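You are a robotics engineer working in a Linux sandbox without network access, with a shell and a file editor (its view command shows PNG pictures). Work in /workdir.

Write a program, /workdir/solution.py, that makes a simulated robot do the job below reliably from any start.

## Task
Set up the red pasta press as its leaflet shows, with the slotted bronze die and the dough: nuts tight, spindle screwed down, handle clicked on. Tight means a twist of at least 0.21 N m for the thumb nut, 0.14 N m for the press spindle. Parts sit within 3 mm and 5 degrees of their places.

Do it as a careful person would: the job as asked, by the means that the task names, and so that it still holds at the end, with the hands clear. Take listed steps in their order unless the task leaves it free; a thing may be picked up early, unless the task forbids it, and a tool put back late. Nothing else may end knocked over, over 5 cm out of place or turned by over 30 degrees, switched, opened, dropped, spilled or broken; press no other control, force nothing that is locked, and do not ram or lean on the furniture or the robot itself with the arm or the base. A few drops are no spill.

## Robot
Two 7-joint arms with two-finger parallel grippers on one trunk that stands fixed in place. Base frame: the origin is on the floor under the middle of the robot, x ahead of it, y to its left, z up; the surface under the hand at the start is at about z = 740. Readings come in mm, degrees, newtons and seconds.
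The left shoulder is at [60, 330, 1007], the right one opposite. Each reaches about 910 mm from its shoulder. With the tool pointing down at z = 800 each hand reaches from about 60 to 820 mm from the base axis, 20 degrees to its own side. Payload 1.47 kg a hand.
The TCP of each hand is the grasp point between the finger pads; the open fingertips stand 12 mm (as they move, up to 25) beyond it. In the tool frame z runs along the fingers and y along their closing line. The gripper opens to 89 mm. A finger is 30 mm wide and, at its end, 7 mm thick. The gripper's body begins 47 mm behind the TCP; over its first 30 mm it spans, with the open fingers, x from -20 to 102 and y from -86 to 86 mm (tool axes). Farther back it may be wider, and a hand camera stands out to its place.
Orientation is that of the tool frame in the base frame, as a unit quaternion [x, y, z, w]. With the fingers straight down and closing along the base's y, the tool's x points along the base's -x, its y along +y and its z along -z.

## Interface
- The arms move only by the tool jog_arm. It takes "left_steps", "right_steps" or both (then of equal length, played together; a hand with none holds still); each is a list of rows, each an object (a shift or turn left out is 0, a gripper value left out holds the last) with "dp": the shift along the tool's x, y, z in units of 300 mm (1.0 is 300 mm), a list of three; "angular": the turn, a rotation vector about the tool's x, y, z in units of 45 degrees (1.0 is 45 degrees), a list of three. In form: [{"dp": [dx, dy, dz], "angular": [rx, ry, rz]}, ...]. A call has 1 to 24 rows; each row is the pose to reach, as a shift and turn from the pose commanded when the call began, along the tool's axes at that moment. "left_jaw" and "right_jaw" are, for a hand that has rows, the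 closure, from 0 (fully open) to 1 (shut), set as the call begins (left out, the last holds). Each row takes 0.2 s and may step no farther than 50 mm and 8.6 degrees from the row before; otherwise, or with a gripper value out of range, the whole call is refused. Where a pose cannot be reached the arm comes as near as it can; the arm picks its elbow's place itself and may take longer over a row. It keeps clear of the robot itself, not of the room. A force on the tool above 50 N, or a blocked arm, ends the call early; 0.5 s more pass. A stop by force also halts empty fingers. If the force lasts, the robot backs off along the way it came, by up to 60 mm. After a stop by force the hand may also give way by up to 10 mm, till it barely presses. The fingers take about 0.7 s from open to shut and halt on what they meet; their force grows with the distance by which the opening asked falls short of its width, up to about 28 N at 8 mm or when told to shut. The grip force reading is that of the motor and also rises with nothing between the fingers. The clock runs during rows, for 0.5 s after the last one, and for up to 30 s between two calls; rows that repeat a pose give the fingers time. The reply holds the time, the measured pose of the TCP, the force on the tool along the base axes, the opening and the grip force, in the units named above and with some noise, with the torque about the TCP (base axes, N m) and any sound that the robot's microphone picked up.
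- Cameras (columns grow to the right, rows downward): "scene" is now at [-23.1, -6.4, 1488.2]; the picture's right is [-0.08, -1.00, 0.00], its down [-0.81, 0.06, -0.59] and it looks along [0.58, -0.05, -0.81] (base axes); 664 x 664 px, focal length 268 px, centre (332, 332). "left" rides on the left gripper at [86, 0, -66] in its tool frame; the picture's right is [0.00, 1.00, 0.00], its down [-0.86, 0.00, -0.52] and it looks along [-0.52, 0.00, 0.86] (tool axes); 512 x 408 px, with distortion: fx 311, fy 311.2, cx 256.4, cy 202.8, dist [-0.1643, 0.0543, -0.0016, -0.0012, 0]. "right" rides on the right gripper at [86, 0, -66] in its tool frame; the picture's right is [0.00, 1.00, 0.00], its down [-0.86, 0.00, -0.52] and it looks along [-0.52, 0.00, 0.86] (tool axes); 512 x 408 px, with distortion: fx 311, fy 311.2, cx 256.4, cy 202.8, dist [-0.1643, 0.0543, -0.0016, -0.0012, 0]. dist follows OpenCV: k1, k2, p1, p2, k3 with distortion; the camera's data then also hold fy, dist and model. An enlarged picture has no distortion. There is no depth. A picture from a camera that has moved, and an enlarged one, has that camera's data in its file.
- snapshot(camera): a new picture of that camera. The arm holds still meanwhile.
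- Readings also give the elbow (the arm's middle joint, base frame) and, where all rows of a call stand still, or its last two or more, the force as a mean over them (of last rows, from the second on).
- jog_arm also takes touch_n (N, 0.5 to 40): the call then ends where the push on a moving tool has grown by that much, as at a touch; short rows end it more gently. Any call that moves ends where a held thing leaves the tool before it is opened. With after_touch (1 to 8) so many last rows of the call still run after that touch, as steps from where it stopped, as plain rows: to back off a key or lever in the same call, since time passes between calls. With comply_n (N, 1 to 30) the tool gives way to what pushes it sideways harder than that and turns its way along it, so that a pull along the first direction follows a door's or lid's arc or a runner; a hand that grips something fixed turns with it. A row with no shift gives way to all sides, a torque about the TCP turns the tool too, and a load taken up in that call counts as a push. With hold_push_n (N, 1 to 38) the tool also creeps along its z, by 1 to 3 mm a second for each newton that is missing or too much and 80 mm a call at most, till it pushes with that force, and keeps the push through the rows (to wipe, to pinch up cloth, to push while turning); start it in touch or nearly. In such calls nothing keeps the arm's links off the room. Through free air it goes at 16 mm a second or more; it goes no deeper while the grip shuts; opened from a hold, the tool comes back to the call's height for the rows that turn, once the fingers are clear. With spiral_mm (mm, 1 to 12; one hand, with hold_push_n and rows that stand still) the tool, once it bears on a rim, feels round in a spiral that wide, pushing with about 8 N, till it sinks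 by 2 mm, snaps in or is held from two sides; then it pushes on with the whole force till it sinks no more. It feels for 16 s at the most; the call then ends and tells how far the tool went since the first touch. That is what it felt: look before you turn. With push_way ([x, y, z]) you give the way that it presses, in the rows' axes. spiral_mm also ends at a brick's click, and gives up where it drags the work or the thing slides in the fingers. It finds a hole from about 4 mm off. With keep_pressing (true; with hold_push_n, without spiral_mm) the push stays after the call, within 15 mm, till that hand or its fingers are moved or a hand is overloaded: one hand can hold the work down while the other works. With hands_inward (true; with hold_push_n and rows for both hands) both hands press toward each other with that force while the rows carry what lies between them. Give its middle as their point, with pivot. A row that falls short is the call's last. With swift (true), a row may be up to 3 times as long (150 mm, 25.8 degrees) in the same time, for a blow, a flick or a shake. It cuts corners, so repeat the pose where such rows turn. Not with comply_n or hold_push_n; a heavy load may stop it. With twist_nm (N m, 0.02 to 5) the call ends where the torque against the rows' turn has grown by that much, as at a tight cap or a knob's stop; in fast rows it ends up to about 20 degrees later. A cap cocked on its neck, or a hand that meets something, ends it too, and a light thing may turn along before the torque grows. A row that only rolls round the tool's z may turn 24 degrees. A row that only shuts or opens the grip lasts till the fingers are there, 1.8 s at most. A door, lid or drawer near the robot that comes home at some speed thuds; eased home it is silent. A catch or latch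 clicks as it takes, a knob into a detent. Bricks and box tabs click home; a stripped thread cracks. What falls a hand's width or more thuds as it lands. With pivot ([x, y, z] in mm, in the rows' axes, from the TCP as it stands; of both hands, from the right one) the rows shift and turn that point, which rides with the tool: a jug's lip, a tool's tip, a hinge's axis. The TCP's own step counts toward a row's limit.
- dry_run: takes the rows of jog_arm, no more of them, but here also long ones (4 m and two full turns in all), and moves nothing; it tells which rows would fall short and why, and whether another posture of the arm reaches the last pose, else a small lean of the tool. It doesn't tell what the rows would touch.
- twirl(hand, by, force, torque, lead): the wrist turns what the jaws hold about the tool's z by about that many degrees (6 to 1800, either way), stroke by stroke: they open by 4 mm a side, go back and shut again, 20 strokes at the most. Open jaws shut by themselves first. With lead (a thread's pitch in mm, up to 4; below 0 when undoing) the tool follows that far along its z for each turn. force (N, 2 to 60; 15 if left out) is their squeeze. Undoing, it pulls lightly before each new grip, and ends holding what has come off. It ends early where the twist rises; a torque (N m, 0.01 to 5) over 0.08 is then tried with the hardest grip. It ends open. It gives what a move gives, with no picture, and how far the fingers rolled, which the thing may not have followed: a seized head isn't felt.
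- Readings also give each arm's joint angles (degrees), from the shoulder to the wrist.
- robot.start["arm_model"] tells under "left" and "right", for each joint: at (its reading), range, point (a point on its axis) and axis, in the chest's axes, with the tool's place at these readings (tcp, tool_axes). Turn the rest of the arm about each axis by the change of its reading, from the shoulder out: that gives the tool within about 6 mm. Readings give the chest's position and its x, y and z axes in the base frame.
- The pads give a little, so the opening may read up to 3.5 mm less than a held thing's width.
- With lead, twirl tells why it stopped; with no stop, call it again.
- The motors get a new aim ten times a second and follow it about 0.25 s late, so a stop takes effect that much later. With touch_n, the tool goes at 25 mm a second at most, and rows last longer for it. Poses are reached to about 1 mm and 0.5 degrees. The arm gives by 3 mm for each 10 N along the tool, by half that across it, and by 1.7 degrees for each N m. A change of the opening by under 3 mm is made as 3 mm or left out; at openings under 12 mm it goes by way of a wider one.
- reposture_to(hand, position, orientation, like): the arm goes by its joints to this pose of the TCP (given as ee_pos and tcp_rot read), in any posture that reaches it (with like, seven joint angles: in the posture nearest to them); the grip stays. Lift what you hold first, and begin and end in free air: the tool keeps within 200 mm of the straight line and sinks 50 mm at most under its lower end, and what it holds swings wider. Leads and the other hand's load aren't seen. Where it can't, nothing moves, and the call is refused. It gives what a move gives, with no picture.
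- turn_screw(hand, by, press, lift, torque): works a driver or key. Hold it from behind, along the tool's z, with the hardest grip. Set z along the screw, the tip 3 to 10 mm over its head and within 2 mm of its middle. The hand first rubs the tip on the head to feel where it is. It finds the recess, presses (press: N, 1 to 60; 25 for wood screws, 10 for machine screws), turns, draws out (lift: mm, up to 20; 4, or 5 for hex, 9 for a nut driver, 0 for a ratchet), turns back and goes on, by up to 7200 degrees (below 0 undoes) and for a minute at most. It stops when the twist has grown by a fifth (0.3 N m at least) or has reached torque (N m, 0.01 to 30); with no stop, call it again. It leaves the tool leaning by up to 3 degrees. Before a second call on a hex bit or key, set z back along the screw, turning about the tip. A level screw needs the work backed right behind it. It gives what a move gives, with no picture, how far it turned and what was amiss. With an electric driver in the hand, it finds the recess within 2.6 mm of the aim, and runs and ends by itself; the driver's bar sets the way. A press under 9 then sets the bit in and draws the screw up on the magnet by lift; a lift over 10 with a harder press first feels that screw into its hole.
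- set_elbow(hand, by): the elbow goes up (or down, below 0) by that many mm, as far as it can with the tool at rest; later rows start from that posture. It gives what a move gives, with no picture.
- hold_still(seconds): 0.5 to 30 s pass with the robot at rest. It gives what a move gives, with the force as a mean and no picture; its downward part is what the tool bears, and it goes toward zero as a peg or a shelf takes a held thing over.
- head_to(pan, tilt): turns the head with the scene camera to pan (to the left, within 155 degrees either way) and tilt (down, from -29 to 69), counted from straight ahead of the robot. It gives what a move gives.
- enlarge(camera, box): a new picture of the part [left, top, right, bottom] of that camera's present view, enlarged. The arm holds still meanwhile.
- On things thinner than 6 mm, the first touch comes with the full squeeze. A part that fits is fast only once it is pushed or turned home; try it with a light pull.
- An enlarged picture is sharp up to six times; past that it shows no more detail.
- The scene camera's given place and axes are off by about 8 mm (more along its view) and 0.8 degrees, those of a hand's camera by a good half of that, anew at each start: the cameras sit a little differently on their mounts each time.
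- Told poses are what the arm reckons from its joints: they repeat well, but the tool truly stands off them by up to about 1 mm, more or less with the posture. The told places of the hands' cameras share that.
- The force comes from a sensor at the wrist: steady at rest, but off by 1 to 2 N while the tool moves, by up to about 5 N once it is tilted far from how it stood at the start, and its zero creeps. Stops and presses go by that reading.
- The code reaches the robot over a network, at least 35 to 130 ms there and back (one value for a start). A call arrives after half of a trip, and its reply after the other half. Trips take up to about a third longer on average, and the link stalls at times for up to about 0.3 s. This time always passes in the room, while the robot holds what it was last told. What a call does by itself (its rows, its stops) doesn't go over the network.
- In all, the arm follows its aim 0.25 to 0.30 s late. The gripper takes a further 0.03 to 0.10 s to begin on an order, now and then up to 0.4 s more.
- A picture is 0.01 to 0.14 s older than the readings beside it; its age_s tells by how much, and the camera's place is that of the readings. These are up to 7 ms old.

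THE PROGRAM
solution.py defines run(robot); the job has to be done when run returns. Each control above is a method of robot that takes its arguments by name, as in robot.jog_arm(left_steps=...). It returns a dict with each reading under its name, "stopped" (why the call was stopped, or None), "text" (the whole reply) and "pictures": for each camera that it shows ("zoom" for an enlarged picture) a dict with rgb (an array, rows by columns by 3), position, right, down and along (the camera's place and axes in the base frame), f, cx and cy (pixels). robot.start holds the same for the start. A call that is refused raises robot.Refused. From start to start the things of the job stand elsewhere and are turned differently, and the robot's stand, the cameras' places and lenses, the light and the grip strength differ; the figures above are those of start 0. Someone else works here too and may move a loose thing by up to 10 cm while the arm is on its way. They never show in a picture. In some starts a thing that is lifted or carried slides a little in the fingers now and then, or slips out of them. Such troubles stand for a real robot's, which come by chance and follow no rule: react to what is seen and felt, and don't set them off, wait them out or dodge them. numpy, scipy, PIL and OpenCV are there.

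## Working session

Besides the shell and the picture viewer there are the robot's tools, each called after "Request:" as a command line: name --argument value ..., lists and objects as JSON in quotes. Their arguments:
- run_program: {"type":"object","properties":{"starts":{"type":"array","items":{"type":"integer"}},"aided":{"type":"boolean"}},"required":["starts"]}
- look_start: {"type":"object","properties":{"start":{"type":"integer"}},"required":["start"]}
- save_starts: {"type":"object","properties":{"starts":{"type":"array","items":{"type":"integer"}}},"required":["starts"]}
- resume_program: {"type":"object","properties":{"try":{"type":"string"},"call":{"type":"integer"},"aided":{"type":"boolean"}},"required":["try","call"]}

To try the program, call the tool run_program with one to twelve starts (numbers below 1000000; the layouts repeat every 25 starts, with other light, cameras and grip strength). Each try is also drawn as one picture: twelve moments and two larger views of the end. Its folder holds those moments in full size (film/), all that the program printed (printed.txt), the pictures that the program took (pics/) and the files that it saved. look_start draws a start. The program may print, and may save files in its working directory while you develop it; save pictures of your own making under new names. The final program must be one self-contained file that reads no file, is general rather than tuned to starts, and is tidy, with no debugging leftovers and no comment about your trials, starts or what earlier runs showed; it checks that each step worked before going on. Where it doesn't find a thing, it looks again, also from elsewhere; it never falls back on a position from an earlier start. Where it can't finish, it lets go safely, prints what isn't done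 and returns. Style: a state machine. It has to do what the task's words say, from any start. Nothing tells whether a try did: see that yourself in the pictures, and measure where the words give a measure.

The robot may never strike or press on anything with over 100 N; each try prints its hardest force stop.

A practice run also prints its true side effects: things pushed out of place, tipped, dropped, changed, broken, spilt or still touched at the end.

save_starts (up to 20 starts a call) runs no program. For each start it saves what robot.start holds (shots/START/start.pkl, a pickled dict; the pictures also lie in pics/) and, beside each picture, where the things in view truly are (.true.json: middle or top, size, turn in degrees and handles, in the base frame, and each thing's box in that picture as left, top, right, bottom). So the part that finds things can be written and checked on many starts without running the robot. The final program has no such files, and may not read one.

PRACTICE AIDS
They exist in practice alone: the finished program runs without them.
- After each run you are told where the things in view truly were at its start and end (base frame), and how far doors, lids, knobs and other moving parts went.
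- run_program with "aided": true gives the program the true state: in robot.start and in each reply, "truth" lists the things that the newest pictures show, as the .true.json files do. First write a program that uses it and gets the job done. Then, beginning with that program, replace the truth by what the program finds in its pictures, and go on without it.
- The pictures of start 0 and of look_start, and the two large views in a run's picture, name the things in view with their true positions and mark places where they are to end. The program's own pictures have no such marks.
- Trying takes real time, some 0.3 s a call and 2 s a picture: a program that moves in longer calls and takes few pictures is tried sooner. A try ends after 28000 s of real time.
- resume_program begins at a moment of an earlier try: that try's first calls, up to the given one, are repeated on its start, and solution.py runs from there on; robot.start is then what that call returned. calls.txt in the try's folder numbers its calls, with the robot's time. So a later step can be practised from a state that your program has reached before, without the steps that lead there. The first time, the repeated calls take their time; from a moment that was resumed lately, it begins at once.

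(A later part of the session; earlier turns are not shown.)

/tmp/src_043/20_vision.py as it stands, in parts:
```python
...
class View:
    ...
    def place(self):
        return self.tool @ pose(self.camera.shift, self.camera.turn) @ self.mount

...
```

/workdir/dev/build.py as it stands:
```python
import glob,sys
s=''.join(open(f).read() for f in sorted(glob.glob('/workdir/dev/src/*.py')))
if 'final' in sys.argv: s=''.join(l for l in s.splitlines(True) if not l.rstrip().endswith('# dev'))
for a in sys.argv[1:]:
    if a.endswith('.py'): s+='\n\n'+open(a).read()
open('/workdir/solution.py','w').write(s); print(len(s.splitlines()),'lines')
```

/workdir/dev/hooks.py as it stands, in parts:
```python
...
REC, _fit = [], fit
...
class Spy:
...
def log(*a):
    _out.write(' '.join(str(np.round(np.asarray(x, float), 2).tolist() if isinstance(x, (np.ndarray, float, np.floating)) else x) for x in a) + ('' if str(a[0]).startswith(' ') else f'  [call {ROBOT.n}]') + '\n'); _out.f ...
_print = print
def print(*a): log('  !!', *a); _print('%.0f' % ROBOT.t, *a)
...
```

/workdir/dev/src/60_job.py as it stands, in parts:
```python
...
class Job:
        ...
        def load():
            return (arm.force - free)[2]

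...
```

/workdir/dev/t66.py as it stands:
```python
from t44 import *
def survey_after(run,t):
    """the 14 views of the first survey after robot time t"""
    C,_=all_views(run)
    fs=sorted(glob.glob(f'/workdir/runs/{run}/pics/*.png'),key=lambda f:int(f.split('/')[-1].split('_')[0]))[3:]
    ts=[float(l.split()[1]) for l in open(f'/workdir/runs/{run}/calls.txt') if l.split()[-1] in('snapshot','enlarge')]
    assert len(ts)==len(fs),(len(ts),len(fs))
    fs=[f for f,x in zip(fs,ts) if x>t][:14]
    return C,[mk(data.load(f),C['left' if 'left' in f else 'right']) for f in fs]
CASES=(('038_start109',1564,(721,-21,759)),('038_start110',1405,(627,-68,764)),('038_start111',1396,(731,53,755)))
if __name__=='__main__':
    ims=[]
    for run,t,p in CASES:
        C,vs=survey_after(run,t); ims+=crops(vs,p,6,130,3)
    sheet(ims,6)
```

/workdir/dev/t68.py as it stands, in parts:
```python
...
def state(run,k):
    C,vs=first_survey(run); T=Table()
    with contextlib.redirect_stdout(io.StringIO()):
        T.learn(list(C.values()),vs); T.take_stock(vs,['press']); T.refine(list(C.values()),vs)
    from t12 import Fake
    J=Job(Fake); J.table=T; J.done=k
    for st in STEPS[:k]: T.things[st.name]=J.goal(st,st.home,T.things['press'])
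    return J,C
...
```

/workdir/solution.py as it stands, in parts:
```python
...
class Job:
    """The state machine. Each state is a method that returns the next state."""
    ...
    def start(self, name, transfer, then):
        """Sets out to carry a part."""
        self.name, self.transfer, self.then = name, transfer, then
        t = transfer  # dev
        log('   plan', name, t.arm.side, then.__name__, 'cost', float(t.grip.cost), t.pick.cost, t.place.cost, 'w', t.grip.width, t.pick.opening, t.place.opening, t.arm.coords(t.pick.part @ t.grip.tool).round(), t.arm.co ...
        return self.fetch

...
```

```bash
cd /workdir/dev; ls -lt | head -12; for r in 044 045 046; do echo == $r; ls -la --time-style=full-iso ../runs/${r}_start16 | head -12; head -c 600 ../runs/${r}_start16/printed.txt; done; python3 -c "
import pickle
d=pickle.load(open('/tmp/s16.pkl','rb')); print(type(d)); print(d)
"; cat src/45_table.py | head -80; cat src/40_arm.py
```

```text
total 18348
-rw-r--r-- 1 agent agent     609 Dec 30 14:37 t91.py
-rw-r--r-- 1 agent agent     848 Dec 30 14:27 exp_face.py
-rw-r--r-- 1 agent agent     792 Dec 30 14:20 zs.py
-rw-r--r-- 1 agent agent    1206 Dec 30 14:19 t90.py
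-rw-r--r-- 1 agent agent     617 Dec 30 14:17 t89.py
-rw-r--r-- 1 agent agent   92313 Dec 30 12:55 final_v1.py
-rw-r--r-- 1 agent agent     566 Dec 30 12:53 t88.py
-rw-r--r-- 1 agent agent     820 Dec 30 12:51 t87.py
-rw-r--r-- 1 agent agent    1002 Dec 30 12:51 t84.py
-rw-r--r-- 1 agent agent    1131 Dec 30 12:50 t86.py
-rw-r--r-- 1 agent agent     235 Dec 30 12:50 t85.py
== 044
total 1144
drwxr-xr-x   4 agent agent    4096 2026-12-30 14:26:32.525086394 +0000 .
drwxr-xr-x 147 agent agent    4096 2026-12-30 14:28:35.765091593 +0000 ..
-rw-r--r--   1 agent agent    4281 1970-01-01 00:00:00.000000000 +0000 calls.txt
drwxr-xr-x   2 agent agent    4096 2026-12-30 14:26:32.513086394 +0000 film
-rw-r--r--   1 agent agent 1136140 1970-01-01 00:00:00.000000000 +0000 film.png
drwxr-xr-x   2 agent agent    4096 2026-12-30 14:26:21.201230602 +0000 pics
-rw-r--r--   1 agent agent     290 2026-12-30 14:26:21.209085917 +0000 printed.txt
-rw-r--r--   1 agent agent     220 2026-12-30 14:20:44.325771010 +0000 solution.py
{'name': 'press bridge', 'centre': [490.0, 105.0, 747.0], 'size': [140.0, 28.0, 14.0], 'yaw': -146.0, 'tilt': 180, 'foot_top_z': [740.0, 754.0]}
{'name': 'press bridge', 'centre': [490.0, 105.0, 747.0], 'size': [140.0, 28.0, 14.0], 'yaw': -146.0, 'tilt': 180, 'foot_top_z': [740.0, 754.0]}
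== 045
total 812
drwxr-xr-x   4 agent agent   4096 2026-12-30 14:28:23.445091073 +0000 .
drwxr-xr-x 147 agent agent   4096 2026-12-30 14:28:35.765091593 +0000 ..
-rw-r--r--   1 agent agent   4684 1970-01-01 00:00:00.000000000 +0000 calls.txt
drwxr-xr-x   2 agent agent   4096 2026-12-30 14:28:23.433091072 +0000 film
-rw-r--r--   1 agent agent 696954 1970-01-01 00:00:00.000000000 +0000 film.png
-rw-r--r--   1 agent agent    150 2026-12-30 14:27:58.197090008 +0000 log.txt
drwxr-xr-x   2 agent agent   4096 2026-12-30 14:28:11.426338681 +0000 pics
-rw-r--r--   1 agent agent    147 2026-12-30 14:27:58.197090008 +0000 printed.txt
-rw-r--r--   1 agent agent  98158 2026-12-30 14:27:57.320579541 +0000 solution.py
0 {'name': 'press bridge', 'centre': [490.0, 105.0, 747.0], 'size': [140.0, 28.0, 14.0], 'yaw': -146.0, 'tilt': 180, 'foot_top_z': [740.0, 754.0]}
== 046
total 1244
drwxr-xr-x   4 agent agent    4096 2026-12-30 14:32:43.077102024 +0000 .
drwxr-xr-x 147 agent agent    4096 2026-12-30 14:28:35.765091593 +0000 ..
-rw-r--r--   1 agent agent    3749 1970-01-01 00:00:00.000000000 +0000 calls.txt
drwxr-xr-x   2 agent agent    4096 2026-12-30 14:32:43.069102023 +0000 film
-rw-r--r--   1 agent agent 1143912 1970-01-01 00:00:00.000000000 +0000 film.png
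-rw-r--r--   1 agent agent     147 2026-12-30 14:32:25.081101265 +0000 log.txt
drwxr-xr-x   2 agent agent    4096 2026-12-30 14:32:34.658115459 +0000 pics
-rw-r--r--   1 agent agent     144 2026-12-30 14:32:25.081101265 +0000 printed.txt
-rw-r--r--   1 agent agent   98158 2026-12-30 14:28:35.771735924 +0000 solution.py
0 {'name': 'press bridge', 'centre': [519.0, 84.0, 747.0], 'size': [140.0, 28.0, 14.0], 'yaw': -117.0, 'tilt': 0, 'foot_top_z': [740.0, 754.0]}
<class 'tuple'>
({'press': array([[-2.73130587e-03, -9.99996270e-01, -2.54022333e-08,
         6.40450726e+02],
       [ 9.99996270e-01, -2.73130587e-03, -2.29152994e-08,
         4.14601650e+01],
       [ 2.28458327e-08, -2.54647273e-08,  1.00000000e+00,
         7.40000000e+02],
       [ 0.00000000e+00,  0.00000000e+00,  0.00000000e+00,
         1.00000000e+00]]), 'block': array([[ 9.21391067e-02, -9.95746145e-01, -7.19342044e-09,
         6.39515408e+02],
       [ 9.95746145e-01,  9.21391067e-02,  7.76731330e-09,
        -1.12780157e+02],
       [-7.07147694e-09, -7.87849398e-09,  1.00000000e+00,
         7.40000000e+02],
       [ 0.00000000e+00,  0.00000000e+00,  0.00000000e+00,
         1.00000000e+00]]), 'spare die': array([[ 9.99962043e-01, -8.71279310e-03,  2.83530063e-11,
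         4.95737359e+02],
       [ 8.71279310e-03,  9.99962043e-01, -3.63200089e-10,
         2.30234549e+02],
       [-2.51874428e-11,  3.63433337e-10,  1.00000000e+00,
         7.40000000e+02],
       [ 0.00000000e+00,  0.00000000e+00,  0.00000000e+00,
         1.00000000e+00]]), 'die': array([[-2.73130587e-03, -9.99996270e-01,  0.00000000e+00,
         6.40450726e+02],
       [ 9.99996270e-01, -2.73130587e-03,  0.00000000e+00,
         4.14601650e+01],
       [ 0.00000000e+00,  0.00000000e+00,  1.00000000e+00,
         8.14000000e+02],
       [ 0.00000000e+00,  0.00000000e+00,  0.00000000e+00,
         1.00000000e+00]]), 'bridge': array([[-2.73130587e-03, -9.99996270e-01,  0.00000000e+00,
         6.40450726e+02],
       [ 9.99996270e-01, -2.73130587e-03,  0.00000000e+00,
         4.14601650e+01],
       [ 0.00000000e+00,  0.00000000e+00,  1.00000000e+00,
         9.15000000e+02],
       [ 0.00000000e+00,  0.00000000e+00,  0.00000000e+00,
         1.00000000e+00]]), 'piston': array([[-2.73130587e-03, -9.99996270e-01,  0.00000000e+00,
         6.40450726e+02],
       [ 9.99996270e-01, -2.73130587e-03,  0.00000000e+00,
         4.14601650e+01],
       [ 0.00000000e+00,  0.00000000e+00,  1.00000000e+00,
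         8.82000000e+02],
       [ 0.00000000e+00,  0.00000000e+00,  0.00000000e+00,
         1.00000000e+00]]), 'handle': array([[ 8.43604586e-02, -9.96435303e-01, -6.62175231e-10,
         7.09648631e+02],
       [ 9.96435303e-01,  8.43604586e-02, -4.67928323e-10,
        -1.19866003e+02],
       [ 5.22121707e-10, -6.20340129e-10,  1.00000000e+00,
         7.66000000e+02],
       [ 0.00000000e+00,  0.00000000e+00,  0.00000000e+00,
         1.00000000e+00]]), 'first nut': array([[-2.73130587e-03, -9.99996270e-01,  0.00000000e+00,
         6.40300504e+02],
       [ 9.99996270e-01, -2.73130587e-03,  0.00000000e+00,
         9.64599598e+01],
       [ 0.00000000e+00,  0.00000000e+00,  1.00000000e+00,
         9.29000000e+02],
       [ 0.00000000e+00,  0.00000000e+00,  0.00000000e+00,
         1.00000000e+00]]), 'second nut': array([[-2.73130587e-03, -9.99996270e-01,  0.00000000e+00,
         6.40600948e+02],
       [ 9.99996270e-01, -2.73130587e-03,  0.00000000e+00,
        -1.35396299e+01],
       [ 0.00000000e+00,  0.00000000e+00,  1.00000000e+00,
         9.29000000e+02],
       [ 0.00000000e+00,  0.00000000e+00,  0.00000000e+00,
         1.00000000e+00]]), 'dough': array([[-2.73130587e-03, -9.99996270e-01,  0.00000000e+00,
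         6.40450726e+02],
       [ 9.99996270e-01, -2.73130587e-03,  0.00000000e+00,
         4.14601650e+01],
       [ 0.00000000e+00,  0.00000000e+00,  1.00000000e+00,
         8.32000000e+02],
       [ 0.00000000e+00,  0.00000000e+00,  0.00000000e+00,
         1.00000000e+00]]), 'barrel': array([[-2.73130587e-03, -9.99996270e-01,  0.00000000e+00,
         6.40450726e+02],
       [ 9.99996270e-01, -2.73130587e-03,  0.00000000e+00,
         4.14601650e+01],
       [ 0.00000000e+00,  0.00000000e+00,  1.00000000e+00,
         8.22000000e+02],
       [ 0.00000000e+00,  0.00000000e+00,  0.00000000e+00,
         1.00000000e+00]]), 'spindle': array([[ 1.40971400e-01,  4.33501007e-01,  8.90058392e-01,
         3.18678009e+02],
       [-6.78144981e-02,  9.01153082e-01, -4.28163890e-01,
         5.87245758e+01],
       [-9.87688341e-01, -1.97019096e-12,  1.56434465e-01,
         7.45753927e+02],
       [ 0.00000000e+00,  0.00000000e+00,  0.00000000e+00,
         1.00000000e+00]])}, [(array([ 7.57284811, -1.14696475, -8.55793124]), array([-0.09526387,  0.37472213,  0.3319496 ]), array([5.0698633, 4.745696 , 4.2412243], dtype=float32)), (array([-2.15283834,  3.71359345,  3.88089971]), array([-0.03948892,  0.24612842, -0.22181966]), array([5.1255016, 4.741795 , 4.197872 ], dtype=float32))])
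# ---------------------------------------------------------------- the table

SHAPES = {'press': PRESS, 'block': BLOCK, 'spare die': SPARE_DIE, 'die': DIE, 'bridge': BRIDGE,
          'piston': PISTON, 'handle': HANDLE, 'first nut': NUT, 'second nut': NUT, 'dough': DOUGH,
          'barrel': BARREL, 'spindle': SPINDLE}
# The heights at which a thing can rest, and how many places are tried on each.
FLOORS = ((TABLE, 20), (TABLE + 26, 5), (TABLE + 11.5, 3), (TABLE + 74, 3), (TABLE + 79, 3), (TABLE + 189, 3))
RESTING = (3, 3, 0, 0, 0, 3)
LEANING = (3, 3, 3, 6, 6, 4)
LIKELY, PLAIN, SURE = 0.07, 0.1, 0.15


def best_of(hits):
    """The best of these (score, pose) pairs."""
    return max(hits, key=lambda hit: hit[0], default=(0.0, None))


class Table:
    """What is known about the things on the table."""

    def __init__(self):
        self.things, self.scores = {}, {}
        self.fixed = [box((100, 1200), (-900, 900), (TABLE - 200, TABLE))]
        self.grid, self.clutter = Atlas([]), None
        self.bumps = []  # Where a hand has met something unseen.
        self.first_views = []

    def solids(self, *without):
        return [s for name, T in self.things.items() if name not in without for s in SHAPES[name].at(T)]

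    def obstacles(self, *without):
        return Solids(self.fixed + self.solids(*without))

    def learn(self, cameras, views):
        """From a first survey: the cameras' errors, the press, and the leaflets behind it."""
        for camera in cameras:
            calibrate_by_fingers(camera, [view for view in views if view.camera is camera])
        points = calibrate_by_features(cameras, views)
        top = np.mgrid[330:600:15, -120:220:15, TABLE:TABLE + 1].reshape(3, -1).T
        for camera in cameras:
            camera.cast = np.median(np.vstack([sample(view.tones(), view.project(top))[view.shows(top)]
                                               for view in views if view.camera is camera]), axis=0)
        self.first_views = views
        self.find('press', Atlas(views))
        if 'press' not in self.things:
            raise Trouble('the press is not to be seen')
        self.fixed[1:] = backdrop(points[(points[:, 0] > self.things['press'][0, 3] + 60)
                                         & (points[:, 2] > TABLE + 30) & (norm(points) < 1800)])

    def refine(self, cameras, views):
        """Corrects the cameras' errors on the things that were found."""
        names = [name for name in self.things if SHAPES[name] is not SPINDLE]
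        things = [[SHAPES[name], self.things[name]] for name in names]
        calibrate_by_shapes(cameras, views, things)
        self.things.update({name: T for name, (_, T) in zip(names, things)})

    def with_things(self, **things):
        """The table as it will be once these things have these poses."""
        future = copy.copy(self)
        future.things = {**self.things, **things}
        return future

    def take_stock(self, views, keep):
        """Finds everything anew, except the things to keep."""
        self.things = {name: self.things[name] for name in keep}
        atlas = Atlas(views, self.solids())
        for name in SHAPES:
            if name not in keep:
                self.find(name, atlas)
        busy = np.maximum(atlas.level(TABLE)['busy'], atlas.level(TABLE + 15)['busy']) > 0.5
        busy &= atlas.distances(TABLE + 10, Solids(self.solids()), 15) >= 15
        self.clutter = distance_transform_edt(~binary_opening(busy, np.ones((7, 7)))) * Atlas.CELL

    def find(self, name, atlas):
        """Looks for a thing in every way that it can rest, on the table and on other things."""
        self.things.pop(name, None)
        shape, views, others, obstacles = SHAPES[name], atlas.views, self.solids(), self.obstacles()

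        def rated(T, doubt):
            T = fit(views, shape, T, doubt, others)
# ---------------------------------------------------------------- the arms

DOWN = pose(turn=(0, 180, 0))


def tool_pose(coords):
    """The tool's pose from its position, its lean about x and y, and its yaw."""
    return pose(coords[:3], (*coords[3:5], 0)) @ spun(coords[5]) @ DOWN


def gap(A, B):
    """The distance and the angle between two poses."""
    return norm(A[:3, 3] - B[:3, 3]), norm(turn_of(inv(A) @ B))


class Arm:
    """One arm with its gripper and camera."""

    UPPER, FORE, WRIST, OFFSET = 297.7, 351.2, 247.0, 76.0
    SPAN, THICK = 644.0, 62.0
    AT_EASE = [0, -28, 0, 117, 0, 92, 0]

    def __init__(self, robot, side):
        self.robot, self.side, self.sign = robot, side, 1 if side == 'left' else -1
        self.shoulder = np.add(robot.start['chest position'], (60, 330 * self.sign, 0))
        self.other_shoulder = self.shoulder - (0, 660 * self.sign, 0)
        self.camera = Camera()
        self.heard, self.balks = '', []
        self.note(robot.start)
        self.aim = self.tcp

    def note(self, reply):
        turn = Rotation.from_quat(reply[self.side + '_tcp_rot']).as_rotvec(degrees=True)
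        self.tcp = pose(reply[self.side + '_ee_pos'], turn)
        self.width = reply[self.side + '_gripper_width']
        self.grips_something = reply[self.side + '_finger_force'] > 1 and self.width > 5
        self.force, self.torque = np.array(reply[self.side + '_force']), np.array(reply[self.side + '_torque'])
        self.joints = reply[self.side + '_joint angles']
        self.heard += ''.join(line for line in reply['text'].splitlines() if line.startswith('heard'))
        self.reply = reply  # dev

    def twist(self, T):
        """The torque on the tool about the vertical through T, in N m."""
        return (self.torque + np.cross((self.tcp - T)[:3, 3] / 1000, self.force))[2]

    def contact(self, force, torque):
        """The point at which the hand touches, judged by what was added to this force and torque."""
        force, torque = self.force - force, self.torque - torque
        points = moved(self.tcp, hand_points(round(self.width)))
        miss = norm(np.cross(points - self.tcp[:3, 3], force) - 1000 * torque) / max(norm(force), 1.0)
        return points[np.argmin(miss + points[:, 2] / 2)]

    def wrist(self, T):
        return T[:3, 3] - self.WRIST * T[:3, 2]

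    def forearm(self, T):
        """For a tool pose: the wrist joint's place, seen from the shoulder, and the forearm's direction."""
        z, line = T[:3, 2], self.wrist(T) - self.shoulder
        line = line - self.OFFSET * unit(line - (line @ z) * z)
        span = norm(line)
        droop = np.arccos(min(1.0, (span ** 2 + self.FORE ** 2 - self.UPPER ** 2) / (2 * span * self.FORE)))
        slope = np.arcsin(line[2] / span) - droop
        return line, np.append(unit(line[:2]) * np.cos(slope), np.sin(slope))

    def posture(self, T):
        """For a tool pose: the reach to spare, the wrist's roll, and its bend down from the forearm."""
        line, way = self.forearm(T)
        bend = np.degrees(np.arcsin(way[2]) - np.arcsin(T[2, 2].clip(-1, 1)))
        return self.SPAN - norm(line), heading(-way @ T[:3, :2]) % 360, bend

    def clearance(self, T, points, obstacles, enough=15.0):
        """How far these points of the tool, its wrist and the forearm keep from the obstacles."""
        line, way = self.forearm(T)
        bones = np.vstack([moved(T, np.outer((-195, -225, -255), UP)),
                           self.shoulder + line - np.outer((0, 50, 100, 150, 200), way)])
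        return min(obstacles.clearance(moved(T, points), enough),
                   obstacles.clearance(bones, enough + self.THICK) - self.THICK)

    def reaches(self, T):
        spare, roll, bend = self.posture(T)
        return spare >= 0 and 22 < roll < 338 and bend > 10 and norm(self.wrist(T) - self.other_shoulder) > 300

    def balks_near(self, T):
        """How often the arm has fallen short of a pose like T."""
        return sum(norm(self.wrist(T) - self.wrist(other)) < 60 for other in self.balks)

    def within_reach(self, T):
        """T, leaned away from the shoulder as far as the reach demands."""
        outward = unit(np.cross(T[:3, 3] - self.shoulder, UP))
        for _ in range(12):
            spare = self.posture(T)[0]
            if spare >= 0:
                break
            T = about(T[:3, 3], outward * (0.1 - spare / 4.5)) @ T
        return T

    def coords(self, T):
        """Position, lean and yaw of T, the yaw counted on without a jump inside the wrist's range."""
        lean = swing(-UP, T[:3, 2])
        yaw = heading(-(pose(turn=-lean) @ T)[:3, 0])
        rough = heading(T[:3, 3] - self.shoulder) + self.posture(T)[1]
        return np.r_[T[:3, 3], lean[:2], rough + (yaw - rough + 180) % 360 - 180]

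    def play(self, poses, opening=None, **options):
        """Runs the tool through the poses. Tells whether a touch or a twist ended the move."""
        if opening is not None:
            options[self.side + '_jaw'] = float(np.clip(1 - opening / OPEN, 0, 1))
        poses, held = list(poses) + [poses[-1]] * 2, self.width
        while poses:
            part, poses = poses[:20], poses[20:]
            steps = [inv(self.aim) @ T for T in part]
            rows = [{'dp': (S[:3, 3] / 300).tolist(), 'angular': (turn_of(S) / 45).tolist()} for S in steps]
            reply = self.robot.jog_arm(**{self.side + '_steps': rows}, **options)
            self.note(reply)
            stop, self.aim = reply['stopped'] or '', self.tcp
            if 'asked' in stop:
                return True
            if 'left the tool' in stop and (opening is not None or abs(self.width - held) < 3):
                log('   false alarm', self.width)  # dev
                poses = part[1 + np.argmin([sum(gap(self.tcp, T)) for T in part]):] + poses
            elif stop or 'short by' in reply['text']:
                log('   text:', [l for l in reply['text'].splitlines() if not l.startswith(('left_', 'right_', 'chest', 'head '))], self.joints)  # dev
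                self.balks += [] if 'left the tool' in stop else (part + poses)[-1:]
                raise Trouble(stop or 'the arm fell short')
            elif poses:
                self.aim = part[-1]
        return False

    def straight(self, goal, step=12.0, **options):
        """Moves along a line, by at most step mm a row."""
        distance, angle = gap(self.aim, goal)
        start, end = self.coords(self.aim), self.coords(goal)
        shares = np.linspace(0, 1, int(max(distance / step, angle / min(step / 2, 7.0))) + 2)[1:]
        return self.play([tool_pose(start + share * (end - start)) for share in shares], **options)

    def settle_on(self, goal):
        """Takes out what is left between the tool and a goal close by."""
        for _ in range(3):
            distance, angle = gap(self.tcp, goal)
            if distance < 0.25 and angle < 0.25:
                break
            self.straight(goal, 5.0)

    def set_jaws(self, opening):
        self.play([self.aim] * 2, opening)

    def is_twisted(self):
        """Whether the elbow has wandered far to one side."""
        return abs(self.joints[2]) > 35

    def untwist(self):
        turn = Rotation.from_matrix(self.tcp[:3, :3]).as_quat()
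        self.note(self.robot.reposture_to(hand=self.side, position=self.tcp[:3, 3].tolist(),
                                          orientation=turn.tolist(), like=self.AT_EASE))
        self.aim = self.tcp

    def view(self, picture):
        return View(picture, self.camera, self.tcp, self.width)

    def look(self):
        return self.view(self.robot.snapshot(camera=self.side)['pictures'][self.side])

    def look_closer(self, wide, points, margin=8.0):
        """An enlarged view of the part of the wide view that holds these points."""
        uv = wide.project(points)
        border = margin * wide.focal[0] / norm(points.mean(0) - wide.eye)
        low = np.clip(uv.min(0) - border, 0, wide.size - 60)
        high = np.clip(uv.max(0) + border, low + 60, wide.size)
        reply = self.robot.enlarge(camera=self.side, box=np.r_[low, high].astype(int).tolist())
        return self.view(reply['pictures']['zoom'])
```

```bash
cd /workdir; cat runs/043_start16/printed.txt; sed -n '484,530p' runs/043_start16/calls.txt | cut -c1-200; cat dev/t68.py; cat dev/t91.py; cat dev/exp_drop.py
```

```text
dough: it is not where it was
bridge: stopped in row 14 (left hand): the held thing left the tool; the commanded pose is now the measured one
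spindle: it does not go in
spindle: it does not go in
spindle: it does not go in
spindle: it does not go in
spindle: stopped in row 8 (left hand): the held thing left the tool; the commanded pose is now the measured one
spindle: stopped in row 5 (left hand): the held thing left the tool; the commanded pose is now the measured one
spindle: it is not to be seen
spindle: it is not to be seen
Not done: spindle, handle
484 1093.3 s jog_arm
485 1094.5 s jog_arm
486 1095.7 s jog_arm
487 1097.7 s jog_arm
488 1099.9 s jog_arm
489 1099.9 s snapshot
490 1100.0 s enlarge
491 1105.1 s jog_arm
492 1107.5 s jog_arm
493 1112.1 s jog_arm
494 1114.3 s jog_arm
495 1114.4 s snapshot
496 1114.4 s enlarge
497 1115.9 s jog_arm
498 1118.9 s jog_arm
499 1120.9 s jog_arm
500 1122.7 s jog_arm
501 1127.3 s jog_arm
502 1129.9 s jog_arm
503 1130.0 s snapshot
504 1130.1 s enlarge
505 1132.0 s jog_arm
506 1133.1 s jog_arm
507 1134.3 s jog_arm
508 1136.1 s jog_arm
509 1137.3 s jog_arm
510 1138.5 s jog_arm
511 1139.7 s jog_arm
512 1141.3 s jog_arm
513 1145.7 s jog_arm
514 1146.9 s jog_arm
515 1148.1 s jog_arm
516 1149.7 s jog_arm
517 1153.9 s jog_arm
518 1154.0 s snapshot
519 1154.0 s enlarge
520 1155.8 s jog_arm
521 1157.0 s jog_arm
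522 1158.2 s jog_arm
523 1159.8 s jog_arm
524 1161.0 s jog_arm
525 1162.2 s jog_arm
526 1163.3 s jog_arm
527 1165.0 s jog_arm
528 1169.4 s jog_arm
529 1170.6 s jog_arm
530 1171.8 s jog_arm
from t66 import *
import io,contextlib
def state(run,k):
    C,vs=first_survey(run); T=Table()
    with contextlib.redirect_stdout(io.StringIO()):
        T.learn(list(C.values()),vs); T.take_stock(vs,['press']); T.refine(list(C.values()),vs)
    from t12 import Fake
    J=Job(Fake); J.table=T; J.done=k
    for st in STEPS[:k]: T.things[st.name]=J.goal(st,st.home,T.things['press'])
    return J,C
if __name__=='__main__':
  ims=[]
  for run,t,p in CASES:
    J,C=state(run,8); _,vs=survey_after(run,t)
    for v in vs: v.camera=C['left' if vs.index(v)<7 else 'right']
    t0=time.time(); J.table.take_stock(vs,['press']+[s.name for s in STEPS[:8]]); print(run,time.time()-t0)
    H=J.table.things['handle']; p=np.array(p,float)
    ims+=[overlay(v,[(HANDLE,H)],3,1.1,J.table.solids('handle'),crop=(p,130)) for v in sorted([v for v in vs if v.shows(p[None])[0]],key=lambda v:norm(v.eye-p))[:4]]
    pickle.dump((J.table.things,[(x.place,x.half) for x in J.table.fixed],J.table.clutter),open(f'/workdir/dev/stock{run[9:]}.pkl','wb'))
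    t0=time.time()
    try: J.choose()
    except Trouble as e: print(e)
    print(time.time()-t0,len(grips_for('handle')))
  sheet(ims,4)
from t14 import *
import io,contextlib
for s in (0,2,4,5):
    J=load(s); T=J.table
    for st in STEPS[:7]: T.things[st.name]=J.goal(st,st.home)
    J.done=5; J.bridge_upside_down=True
    for n in ('spindle','second nut','first nut'): T.things[n]=pose(T.free_spot(n))@SHAPES[n].resting(SHAPES[n].rests[0])
    print('==',s); t0=time.time(); st=J.choose
    try:
        while st!=J.fetch: st=st()
        T.things['bridge']=J.transfer.place.part; print(T.things['bridge'][:3].round(2).tolist())
        J.choose()
    except Trouble as e: print('TROUBLE',e)
    print('  %.0fs'%(time.time()-t0),flush=True)
ALL = list(STEPS)
class Spy2(Spy):
    truth = {}
    def __getattr__(self, name):
        f = Spy.__getattr__(self, name)
        def call(**k):
            r = f(**k)
            for t in r.get('truth') or []: self.truth[t['name']] = t
            return r
        return call
def tell(name):
    for k, t in ROBOT.truth.items():
        if name.split()[-1] in k and 'four' not in k: log('  TRUE', {a: b for a, b in t.items() if a not in ('boxes', 'box', 'handles', 'size')})
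def run(robot):
    global ROBOT
    ROBOT = Spy2(robot); J = Job(ROBOT)
    rng = np.random.default_rng(int(abs(robot.start['left_ee_pos'][0] * 1000)))
    forced = FORCED
    try:
        J.survey()
        for name in ORDER:
            STEPS[:] = sorted([s._replace(guide='press') for s in ALL], key=lambda s: s.name != name)
            J.done, J.name, J.troubles, J.fetches = 0, name, 0, 0
            log('=====', name)
            try:
                if name in forced:
                    for tilts in forced[name]:
                        here = source(J.table, name)
                        t = cheapest(plan_transfer(J.arms, grips_for(name), [here, stop]) for d in (0, 6) for stop in stopovers(J.table, name, tilts, d))
                        if not t: raise Trouble('cannot force')
                        J.start(name, t, J.put_down); J.fetch(); J.put_down(); J.survey(); tell(name)
                else:
                    J.start(name, J.way_aside(name), J.put_down); J.fetch()
                    c = J.arm.coords(J.transfer.place.part @ J.grip.tool); c[0] += 30; c[2] += rng.uniform(100, 180)
                    c[3:5] = rng.uniform(-35, 35), rng.uniform(-40, 0)
                    J.travel(J.arm, tool_pose(c)); J.arm.set_jaws(OPEN); J.grip = None
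                    log('  dropped from', c); J.survey(); tell(name)
            except J.faults as e:
                log('  !! setup', e); J.recover(); J.grip = None; J.survey()
            state = J.choose
            J.troubles = J.fetches = 0
            while J.troubles < 2 and state != J.give_up:
                log(ROBOT.t, state.__name__, J.name)
                try:
                    was = state; state = state()
                    if was == J.survey: tell(name)
                    if state == J.make_room: state = J.choose
                    if state == J.fetch and J.then == J.seat: log('  OK', name); break
                except J.faults as e:
                    log('  !!', e); J.troubles += 1; state = J.recover
    except Exception: log('  !! CRASH', traceback.format_exc())
    finally: pickle.dump(REC, open('rec.pkl', 'wb'))
ORDER = ['die', 'first nut', 'piston', 'handle', 'bridge', 'spindle', 'barrel']
FORCED = {'die': [[82], [155]], 'first nut': [[82], [152]], 'handle': [[80], [155]]}
```

```bash
cd /workdir/dev; export OMP_NUM_THREADS=1; cat exp_face.py; cat > t92.py <<'E'
from t68 import *
J,C=state('043_start16',7)
things,cams=pickle.load(open('/tmp/s16.pkl','rb'))
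fixed=[(x.place.tolist(),np.array(x.half).tolist()) for x in J.table.fixed]
s=f'''
THINGS={ {k:v.round(5).tolist() for k,v in things.items()} }
CAMS={[[np.array(x,float).tolist() for x in c] for c in cams]}
FIXED={fixed}
'''
open('/workdir/dev/s16.txt','w').write(s)
print(fixed, J.table.fixed[1].__dict__ if hasattr(J.table.fixed[1],'__dict__') else J.table.fixed[1])
E
time python3 t92.py | cut -c1-1500; grep -n "class Solid" -A22 src/10_shapes.py | head -70; grep -n "def box" -A6 src/10_shapes.py
```

```text
def run(robot):
    global ROBOT
    ROBOT = Spy(robot); ROBOT.start.setdefault('chest position', (0.1, -0.1, 1007.2))
    J = Job(ROBOT); arm = J.arms[0]
    arm.camera.shift, arm.camera.turn = np.array([7.57, -1.15, -8.56]), np.array([-0.1, 0.37, 0.33])
    t = [t for t in robot.start['truth'] if 'bridge' in t['name']][0]; print(t)
    B = pose((*t['centre'][:2], TABLE), (0, 0, t['yaw']))
    if (inv(B) @ arm.tcp)[0, 0] < 0: B = B @ spun(180)
    arm.set_jaws(OPEN)
    for shift, lean in ((0, 0), (-40, 0), (-70, 0), (-70, -20)):
        T = pose(moved(B, (shift, 0, 45 if lean == 0 else 55))) @ spun(heading(B[:, 0]) + 180) @ pose(turn=(0, lean, 0)) @ DOWN
        arm.straight(T)
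        wide = arm.look()
        for x in (0, 55, 68):
            arm.look_closer(wide, moved(B, [(x + a, b, 14) for a in (-7, 7) for b in (-12, 12)]), 3.0)
[([[1.0, 0.0, 0.0, 650.0], [0.0, 1.0, 0.0, 0.0], [0.0, 0.0, 1.0, 640.0], [0.0, 0.0, 0.0, 1.0]], [550.0, 900.0, 100.0]), ([[0.8670568053779537, -0.012088735145823289, 0.4980626052318638, 913.6180729139562], [0.012088735145823289, 0.9999217284032254, 0.003224833279493018, 373.3738356059988], [-0.4980626052318638, 0.003224833279493018, 0.8671350769747284, 805.2850135544865], [0.0, 0.0, 0.0, 1.0]], [100.0, 500.86503663106066, 220.0])] {'place': array([[  0.87,  -0.01,   0.5 , 913.62],
       [  0.01,   1.  ,   0.  , 373.37],
       [ -0.5 ,   0.  ,   0.87, 805.29],
       [  0.  ,   0.  ,   0.  ,   1.  ]]), 'half': array([100.  , 500.87, 220.  ]), 'colour': None, 'is_round': False, 'bore': 0.0}
real	1m19.973s
user	1m20.310s
sys	0m1.685s
```

```bash
cd /workdir/dev; export OMP_NUM_THREADS=1; grep -n "class Solid\b\|class Solid:" -A10 src/*.py | head -24; grep -n "def box" -A5 src/*.py; cp s16.txt exp_flip.py; cat >> exp_flip.py <<'E'
def run(robot):
    global ROBOT
    ROBOT = Spy(robot); ROBOT.start.setdefault('chest position', (0.1, -0.1, 1007.2))
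    J = Job(ROBOT)
    try:
        for arm, c in zip(J.arms, CAMS): arm.camera.shift, arm.camera.turn, arm.camera.cast = np.array(c[0]), np.array(c[1]), np.array(c[2], np.float32)
        J.table.things = {k: np.array(v) for k, v in THINGS.items()}
        J.table.scores = {k: 0.3 for k in THINGS}
        for p, h in FIXED[1:]:
            b = copy.copy(J.table.fixed[0]); b.place, b.half = np.array(p), np.array(h); J.table.fixed.append(b)
        J.done, J.name, J.bridge_tumbled = 7, 'spindle', True
        J.run()
    except Exception: log('  !! CRASH', traceback.format_exc()); _print('CRASH (see log.txt)')
    finally: pickle.dump(REC, open('rec.pkl', 'wb'))
E
python3 build.py hooks.py exp_flip.py; python3 -m py_compile ../solution.py
```

```text
src/00_head.py:97:class Solid:
src/00_head.py-98-    """A box, or a cylinder round its own z with an optional bore."""
src/00_head.py-99-
src/00_head.py-100-    def __init__(self, place, half, colour=None, is_round=False, bore=0.0):
src/00_head.py-101-        self.place, self.half, self.colour = place, np.array(half, float), colour
src/00_head.py-102-        self.is_round, self.bore = is_round, bore
src/00_head.py-103-
src/00_head.py-104-    def at(self, T):
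src/00_head.py-105-        return Solid(T @ self.place, self.half, self.colour, self.is_round, self.bore)
src/00_head.py-106-
src/00_head.py-107-    def edges(self, step):
src/00_head.py:148:def box(x, y, z, colour=None):
src/00_head.py-149-    """The box over these three spans."""
src/00_head.py-150-    spans = np.array([x, y, z], float)
src/00_head.py-151-    return Solid(pose(spans.mean(1)), np.ptp(spans, axis=1) / 2, colour)
src/00_head.py-152-
src/00_head.py-153-
2080 lines
```

Request:
resume_program --try "043_start16" --call 488

```text
start 16: the program ran to its end; ended at 2877 s after 762 calls; force stops 0; side effects: none; picture: runs/047_start16/film.png
truly, at the start (base frame, mm): slotted bronze die middle [590.0, 202.0, 749.0], turned 114.0 degrees; press barrel middle [677.0, 205.0, 777.0], turned -62.0 degrees; pasta dough middle [434.0, -157.0, 765.0], turned 164.0 degrees; press piston middle [474.0, -66.0, 754.0], turned 156.0 degrees; press bridge middle [519.0, 84.0, 747.0], turned -117.0 degrees; thumb nut middle [572.0, -79.0, 773.0], turned 85.0 degrees; thumb nut middle [567.0, -138.0, 773.0], turned 85.0 degrees; press spindle middle [352.0, 42.0, 752.0], turned -163.0 degrees; press handle middle [709.0, -122.0, 781.0], turned -95.0 degrees; four-hole die middle [495.0, 230.0, 749.0], turned -90.0 degrees; smoked duck chunk middle [499.0, 324.0, 762.0], turned 87.0 degrees; smoked duck chunk middle [573.0, 324.0, 762.0], turned 77.0 degrees; smoked duck chunk middle [536.0, 376.0, 762.0], turned -103.0 degrees; press parts block middle [639.0, -115.0, 758.0], turned -95.0 degrees
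truly, at the end (base frame, mm): press barrel middle [641.0, 40.0, 859.0], turned -102.0 degrees; press piston middle [642.0, 40.0, 896.0], turned 165.0 degrees; press bridge middle [640.0, 41.0, 922.0], turned -90.0 degrees; thumb nut middle [640.0, 95.0, 936.0], turned 45.0 degrees; thumb nut middle [640.0, -15.0, 936.0], turned 20.0 degrees; press spindle middle [640.0, 41.0, 948.0], turned 161.0 degrees; press handle middle [640.0, 41.0, 990.0], turned -90.0 degrees; smoked duck chunk middle [536.0, 376.0, 762.0], turned -103.0 degrees; small enamel pan middle [610.0, 550.0, 762.0], turned -90.0 degrees; smoked duck chunk middle [499.0, 324.0, 762.0], turned 87.0 degrees
1372 spindle: the bridge seems to be upside down
2877 The press is set up.
```

```bash
cd /workdir; grep -v "^   \(stroke\|press\|pull\)" runs/047_start16/log.txt | cut -c1-190 | head -190
```

```text
1099.9 survey spindle  [call 0]
  in press 0.05 [-2.2, -3.47, 7.77] [0.26, 0.24, 0.94]
  found block 0.25 [640.29, -113.76, 753.0] [-0.0, 0.0, 1.0] 0.25 [0.25]
  found spare die 0.3 [496.06, 230.28, 749.0] [0.0, -0.0, 1.0] 0.3 [0.3]
  found handle 0.16 [710.65, -120.5, 780.7] [-0.0, -0.0, 1.0] 0.16 [0.11, 0.18]
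  found spindle 0.14 [352.69, 41.48, 751.7] [0.89, -0.43, 0.16] 0.14 [0.03, 0.1, 0.04, 0.14]
1168.7 search spindle  [call 35]
1168.7 make_room spindle  [call 35]
1168.7 choose spindle  [call 35]
   plan spindle left seat cost 1.25 2.44 3.0 w 28 44 44 [380.0, 28.0, 771.0, 16.0, 32.0, 154.0] [628.0, 48.0, 997.0, -22.0, -39.0, 150.0]
1168.7 fetch spindle  [call 35]
   look 0.48 [-1.57, 1.16, 0.0] [-0.0, -0.0, -0.64]
   rival 0.08 0.24 81.0
   rival 0.21 0.66 94.0
   rival 0.12 0.31 94.0
   grasp 0.59 w 27.7 28.4 [0.4, 0.6, -1.2]
1218.2 seat spindle  [call 44]
   carry 28 25.0
   in hand 0.34 0.34 [0.02, -0.63, -0.0] [0.01, 0.13, 0.01] w 27.7 [-1.1, -1.4, -0.9]
   seat (0, 0) [0.1, -0.21]
   touch 1.77 [-0.1, 0.0, 1.5]
   in hand 0.34 0.34 [0.34, -0.08, -0.0] [0.01, 0.25, 0.01] w 27.7 [-1.0, -1.5, -0.7]
   seat (1.2, 0) [0.36, -0.09]
   touch 1.86 [0.1, -0.1, 1.3]
   in hand 0.34 0.34 [0.54, 0.05, -0.0] [0.01, 0.17, 0.01] w 27.7 [-1.3, -1.2, -0.7]
   seat (-1.2, 0) [0.51, -0.33]
   touch 2.55 [0.4, -0.2, 1.3]
   in hand 0.35 0.35 [-0.07, 0.08, -0.0] [0.01, 0.38, 0.01] w 27.7 [-1.2, -1.3, -0.7]
   seat (0, 1.2) [0.12, -0.36]
   touch 2.29 [0.4, -0.3, 1.3]
   in hand 0.35 0.35 [0.39, -0.04, -0.0] [0.01, 0.41, 0.01] w 27.7 [-1.0, -1.3, -0.8]
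   seat (0, -1.2) [0.3, -0.32]
   touch 2.68 [0.2, -0.2, 1.0]
   in hand 0.36 0.36 [0.49, 0.01, -0.0] [-0.01, 0.53, -0.01] w 27.7 [-1.1, -1.4, -0.8]
   seat (2.4, 0) [0.18, -0.3]
   touch -7.72 [0.0, 0.0, 0.0]
  !! spindle: the bridge seems to be upside down
1372.2 recover spindle  [call 138]
1373.4 put_down spindle  [call 139]
   carry 26 240.26
   in hand 0.42 0.42 [-0.17, 0.2, 0.0] [0.06, -0.1, 0.06] w 28.1 [-0.1, 0.2, -2.1]
1391.8 make_room spindle  [call 149]
1391.8 choose spindle  [call 149]
1391.8 take_apart spindle  [call 149]
1391.8 unscrew second nut  [call 149]
   screw right 0.0 0.0 300 [641.0, -14.0, 956.0, 0.0, -0.0, 360.0]
   grasp 0.81 w 27.7 27.8 [0.1, -0.1, 0.3]
   undo 190.04 [1.9, 3.3, 1.8] [-0.04, 0.11, -0.02] 
   undo 191.08 [-1.3, -0.1, 3.0] [-0.05, 0.19, -0.01] 
   undo 192.12 [2.6, 3.3, -0.5] [-0.03, 0.23, -0.01] 
   undo 193.17 [-2.3, -1.3, 0.0] [-0.03, 0.25, 0.0] 
   undo 194.21 [-2.7, -0.8, -0.6] [-0.03, 0.25, -0.01] 
   undo 195.25 [2.0, 0.1, -0.8] [-0.01, 0.31, 0.01] 
   undo 196.29 [1.8, 0.2, 1.4] [-0.03, 0.28, 0.03] 
   undo 197.33 [1.9, 0.5, -1.2] [-0.04, 0.35, 0.02] 
1631.3 put_down second nut  [call 237]
   carry 36 208.93
   in hand 0.42 0.42 [-0.51, -0.14, 0.0] [0.04, -0.14, 0.0] w 27.4 [1.9, 0.3, -1.8]
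1652.2 make_room second nut  [call 247]
1652.2 choose second nut  [call 247]
1652.2 take_apart second nut  [call 247]
1652.2 unscrew first nut  [call 247]
   screw left 0.0 0.0 300 [640.0, 96.0, 956.0, -0.0, -0.0, 310.0]
   grasp 1.67 w 28.1 27.5 [-0.1, -2.8, -1.1]
   undo 190.04 [0.8, -5.1, -1.1] [-0.02, -0.18, -0.02] 
   undo 191.08 [1.9, -4.9, -1.2] [-0.2, -0.09, 0.0] 
   undo 192.12 [-0.5, -5.3, 2.3] [0.0, -0.17, -0.03] 
   undo 193.17 [0.4, -4.9, -0.5] [0.01, -0.17, -0.03] 
   undo 194.21 [1.8, -6.6, -1.7] [-0.12, -0.21, -0.02] 
   undo 195.25 [0.8, -5.6, -1.1] [-0.02, -0.29, -0.03] 
   undo 196.29 [0.9, -4.9, -1.1] [0.02, -0.16, -0.03] 
   undo 197.33 [0.6, -4.8, -1.5] [-0.03, -0.18, 0.0] 
1895.6 put_down first nut  [call 335]
   carry 37 208.73
   in hand 0.42 0.42 [-0.44, -0.46, 0.0] [0.01, 0.05, -0.0] w 27.4 [-1.1, -0.3, -1.9]
1916.9 make_room first nut  [call 345]
1916.9 choose first nut  [call 345]
1916.9 take_apart first nut  [call 345]
1916.9 choose bridge  [call 345]
   plan bridge right put_down cost 0.0 2.95 3.53 w 28 44 44 [640.0, 29.0, 937.0, 40.0, 0.0, 270.0] [486.0, 121.0, 823.0, -43.0, -25.0, 300.0]
1916.9 fetch bridge  [call 345]
   untwist left [17.2, -18.9, -39.1, 104.1, -11.9, 90.9, -21.1]
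   look 0.34 [0.76, -0.61, -0.0] [0.0, 0.0, -0.04]
   rival 0.34 1.0 0.0
   grasp 0.91 w 28.1 27.8 [1.0, 0.8, -2.0]
1944.4 put_down bridge  [call 356]
   carry 56 144.05
   in hand 0.33 0.33 [-0.16, 0.25, 0.0] [-0.15, -0.68, 0.19] w 28.1 [1.9, -0.1, -3.2]
1969.8 choose bridge  [call 367]
   plan bridge left seat cost 0.0 3.55 3.32 w 28 44 44 [501.0, 96.0, 824.0, 39.0, 23.0, 120.0] [640.0, 55.0, 936.0, -45.0, -0.0, 90.0]
1969.8 fetch bridge  [call 367]
   untwist right [20.7, -20.8, -41.3, 104.5, -13.6, 91.3, -18.8]
   look 0.43 [-1.53, 1.73, -0.0] [0.0, -0.0, 1.91]
   rival 0.03 0.07 90.0
   rival 0.02 0.07 90.0
   grasp 0.89 w 28.5 28.1 [0.1, 0.2, -1.6]
1994.3 seat bridge  [call 378]
   carry 29 50.0
   in hand 0.3 0.3 [-0.59, -0.43, -0.0] [0.25, 1.29, -0.22] w 28.5 [-0.7, -1.0, -2.8]
   seat (0, 0) [0.1, -0.35]
   touch -1.82 [-0.3, -0.4, 2.8]
2020.8 fasten bridge  [call 392]
2020.8 check bridge  [call 392]
   check 0.34 [0.7, 0.11, -0.0] 0.33
2020.8 choose bridge  [call 394]
   plan first nut left seat cost 0.0 0.0 0.0 w 28 44 44 [384.0, 150.0, 767.0, 0.0, 0.0, 150.0] [640.0, 96.0, 964.0, 0.0, 0.0, 90.0]
2020.8 fetch first nut  [call 394]
   look 0.45 [-0.14, -0.03, -0.0] [0.0, 0.0, -0.0]
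   rival 0.13 0.42 180.0
   grasp 0.66 w 27.4 27.5 [-0.8, -0.2, -1.5]
2035.1 seat first nut  [call 402]
   carry 24 25.0
   in hand 0.39 0.39 [-2.31, -0.91, -0.0] [0.02, -0.64, 0.0] w 27.0 [-0.8, -0.5, -2.0]
   seat (0, 0) [0.16, -0.9]
   touch -0.63 [0.7, -0.2, 0.8]
2063.6 fasten first nut  [call 419]
2063.6 screw first nut  [call 419]
   screw left 0.0 0.0 300 [640.0, 96.0, 956.0, -0.0, -0.0, 300.0]
   grasp 0.84 w 28.1 27.8 [-3.8, -0.9, -0.7]
   tighten 3.0 0.01 [0.29] 
2298.3 check first nut  [call 506]
   check 0.42 [0.09, -2.14, 0.0] 0.0
2298.3 choose first nut  [call 508]
   plan second nut right seat cost 0.0 0.01 0.0 w 28 44 44 [390.0, -120.0, 767.0, -0.0, 0.0, 210.0] [641.0, -14.0, 964.0, 0.0, 0.0, 150.0]
2298.3 fetch second nut  [call 508]
   look 0.45 [0.71, 1.8, 0.0] [0.0, -0.0, 0.0]
   rival 0.11 0.34 180.0
   grasp 0.8 w 27.4 28.3 [3.3, 0.1, -2.7]
2319.2 seat second nut  [call 518]
   carry 24 25.0
   in hand 0.31 0.31 [2.08, -0.05, 0.0] [-0.06, 1.3, 0.0] w 27.4 [3.4, 0.1, -3.4]
   seat (0, 0) [0.54, -0.54]
   touch 2.16 [0.2, -0.7, -3.3]
2356.0 fasten second nut  [call 541]
2356.0 screw second nut  [call 541]
   screw right 0.0 0.0 300 [641.0, -14.0, 956.0, 0.0, -0.0, 360.0]
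   grasp 0.45 w 27.4 27.6 [3.6, 0.5, -2.9]
   tighten 3.0 0.02 [0.31] 
2586.4 check second nut  [call 627]
   check 0.43 [0.64, 0.3, 0.0] -0.0
2586.4 choose second nut  [call 629]
   plan spindle left seat cost 1.25 2.45 3.0 w 28 44 44 [449.0, -16.0, 771.0, 31.0, 18.0, 120.0] [629.0, 49.0, 997.0, -22.0, -39.0, 150.0]
2586.4 fetch spindle  [call 629]
   look 0.43 [-1.06, 2.73, 0.0] [-0.0, -0.0, -0.53]
   rival 0.06 0.2 81.0
   rival 0.21 0.72 94.0
   rival 0.08 0.22 94.0
   grasp 0.51 w 27.7 28.2 [-0.1, -0.9, -1.3]
2610.3 seat spindle  [call 639]
   carry 28 25.0
   in hand 0.38 0.38 [0.27, -0.41, -0.0] [0.01, 1.11, 0.01] w 27.7 [-1.2, -2.7, -1.0]
   seat (0, 0) [-0.86, -0.02]
   touch -1.76 [0.2, 0.3, 1.2]
2640.4 fasten spindle  [call 656]
2640.4 screw spindle  [call 656]
   untwist left [-126.9, 38.4, 123.7, 102.7, -31.7, 99.4, -2.3]
   screw left 0.0 0.0 300 [640.0, 42.0, 982.0, -0.0, -0.0, 300.0]
   grasp 0.96 w 28.1 27.8 [-2.5, -2.0, -0.6]
   tighten 3.0 0.01 [0.24] 
2800.9 check spindle  [call 715]
   check 0.38 [-0.87, -1.49, -0.0] -0.0
2800.9 choose spindle  [call 717]
   plan handle right seat cost 0.75 1.26 1.2 w 26 42 42 [710.0, -126.0, 797.0, 15.0, -1.0, 265.0] [640.0, 35.0, 1008.0, 15.0, 0.0, 270.0]
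2800.9 fetch handle  [call 717]
   look 0.27 [-1.46, -0.22, 0.0] [-0.0, -0.0, -0.04]
   rival 0.18 0.67 180.0
   grasp 0.46 w 25.8 27.9 [4.6, 0.3, -3.2]
2821.3 seat handle  [call 727]
   carry 17 25.0
   in hand 0.18 0.18 [-0.09, -0.18, -0.0] [-0.1, -0.91, -0.23] w 25.8 [4.1, 0.4, -4.0]
   seat (0, 0) [0.35, 0.89]
   touch -0.92 [-0.1, 0.2, 1.1]
2843.2 fasten handle  [call 740]
2843.2 click handle  [call 740]
   push 0.53 [0.2, -0.2, 2.5] 
   push 0.43 [-0.1, 0.4, 4.9] 
   push 0.33 [-1.2, -0.8, 7.0] 
   push 0.23 [-1.7, -0.4, 8.8] 
   push 0.23 [-2.1, -0.8, 11.2] 
   push 0.13 [-2.5, -1.0, 13.3] 
   push 0.03 [-3.3, -1.7, 15.1] 
   push 0.03 [-4.3, -2.3, 17.0] 
   push -0.07 [-4.9, -2.9, 19.1] 
   push -0.17 [-5.3, -3.3, 21.6] 
   push -0.97 [-5.6, -3.5, 22.8] heard: snap
2871.1 check handle  [call 758]
   check 0.24 [-0.21, 2.03, 0.0] 0.18
2871.1 finish handle  [call 760]
  !! The press is set up.
```

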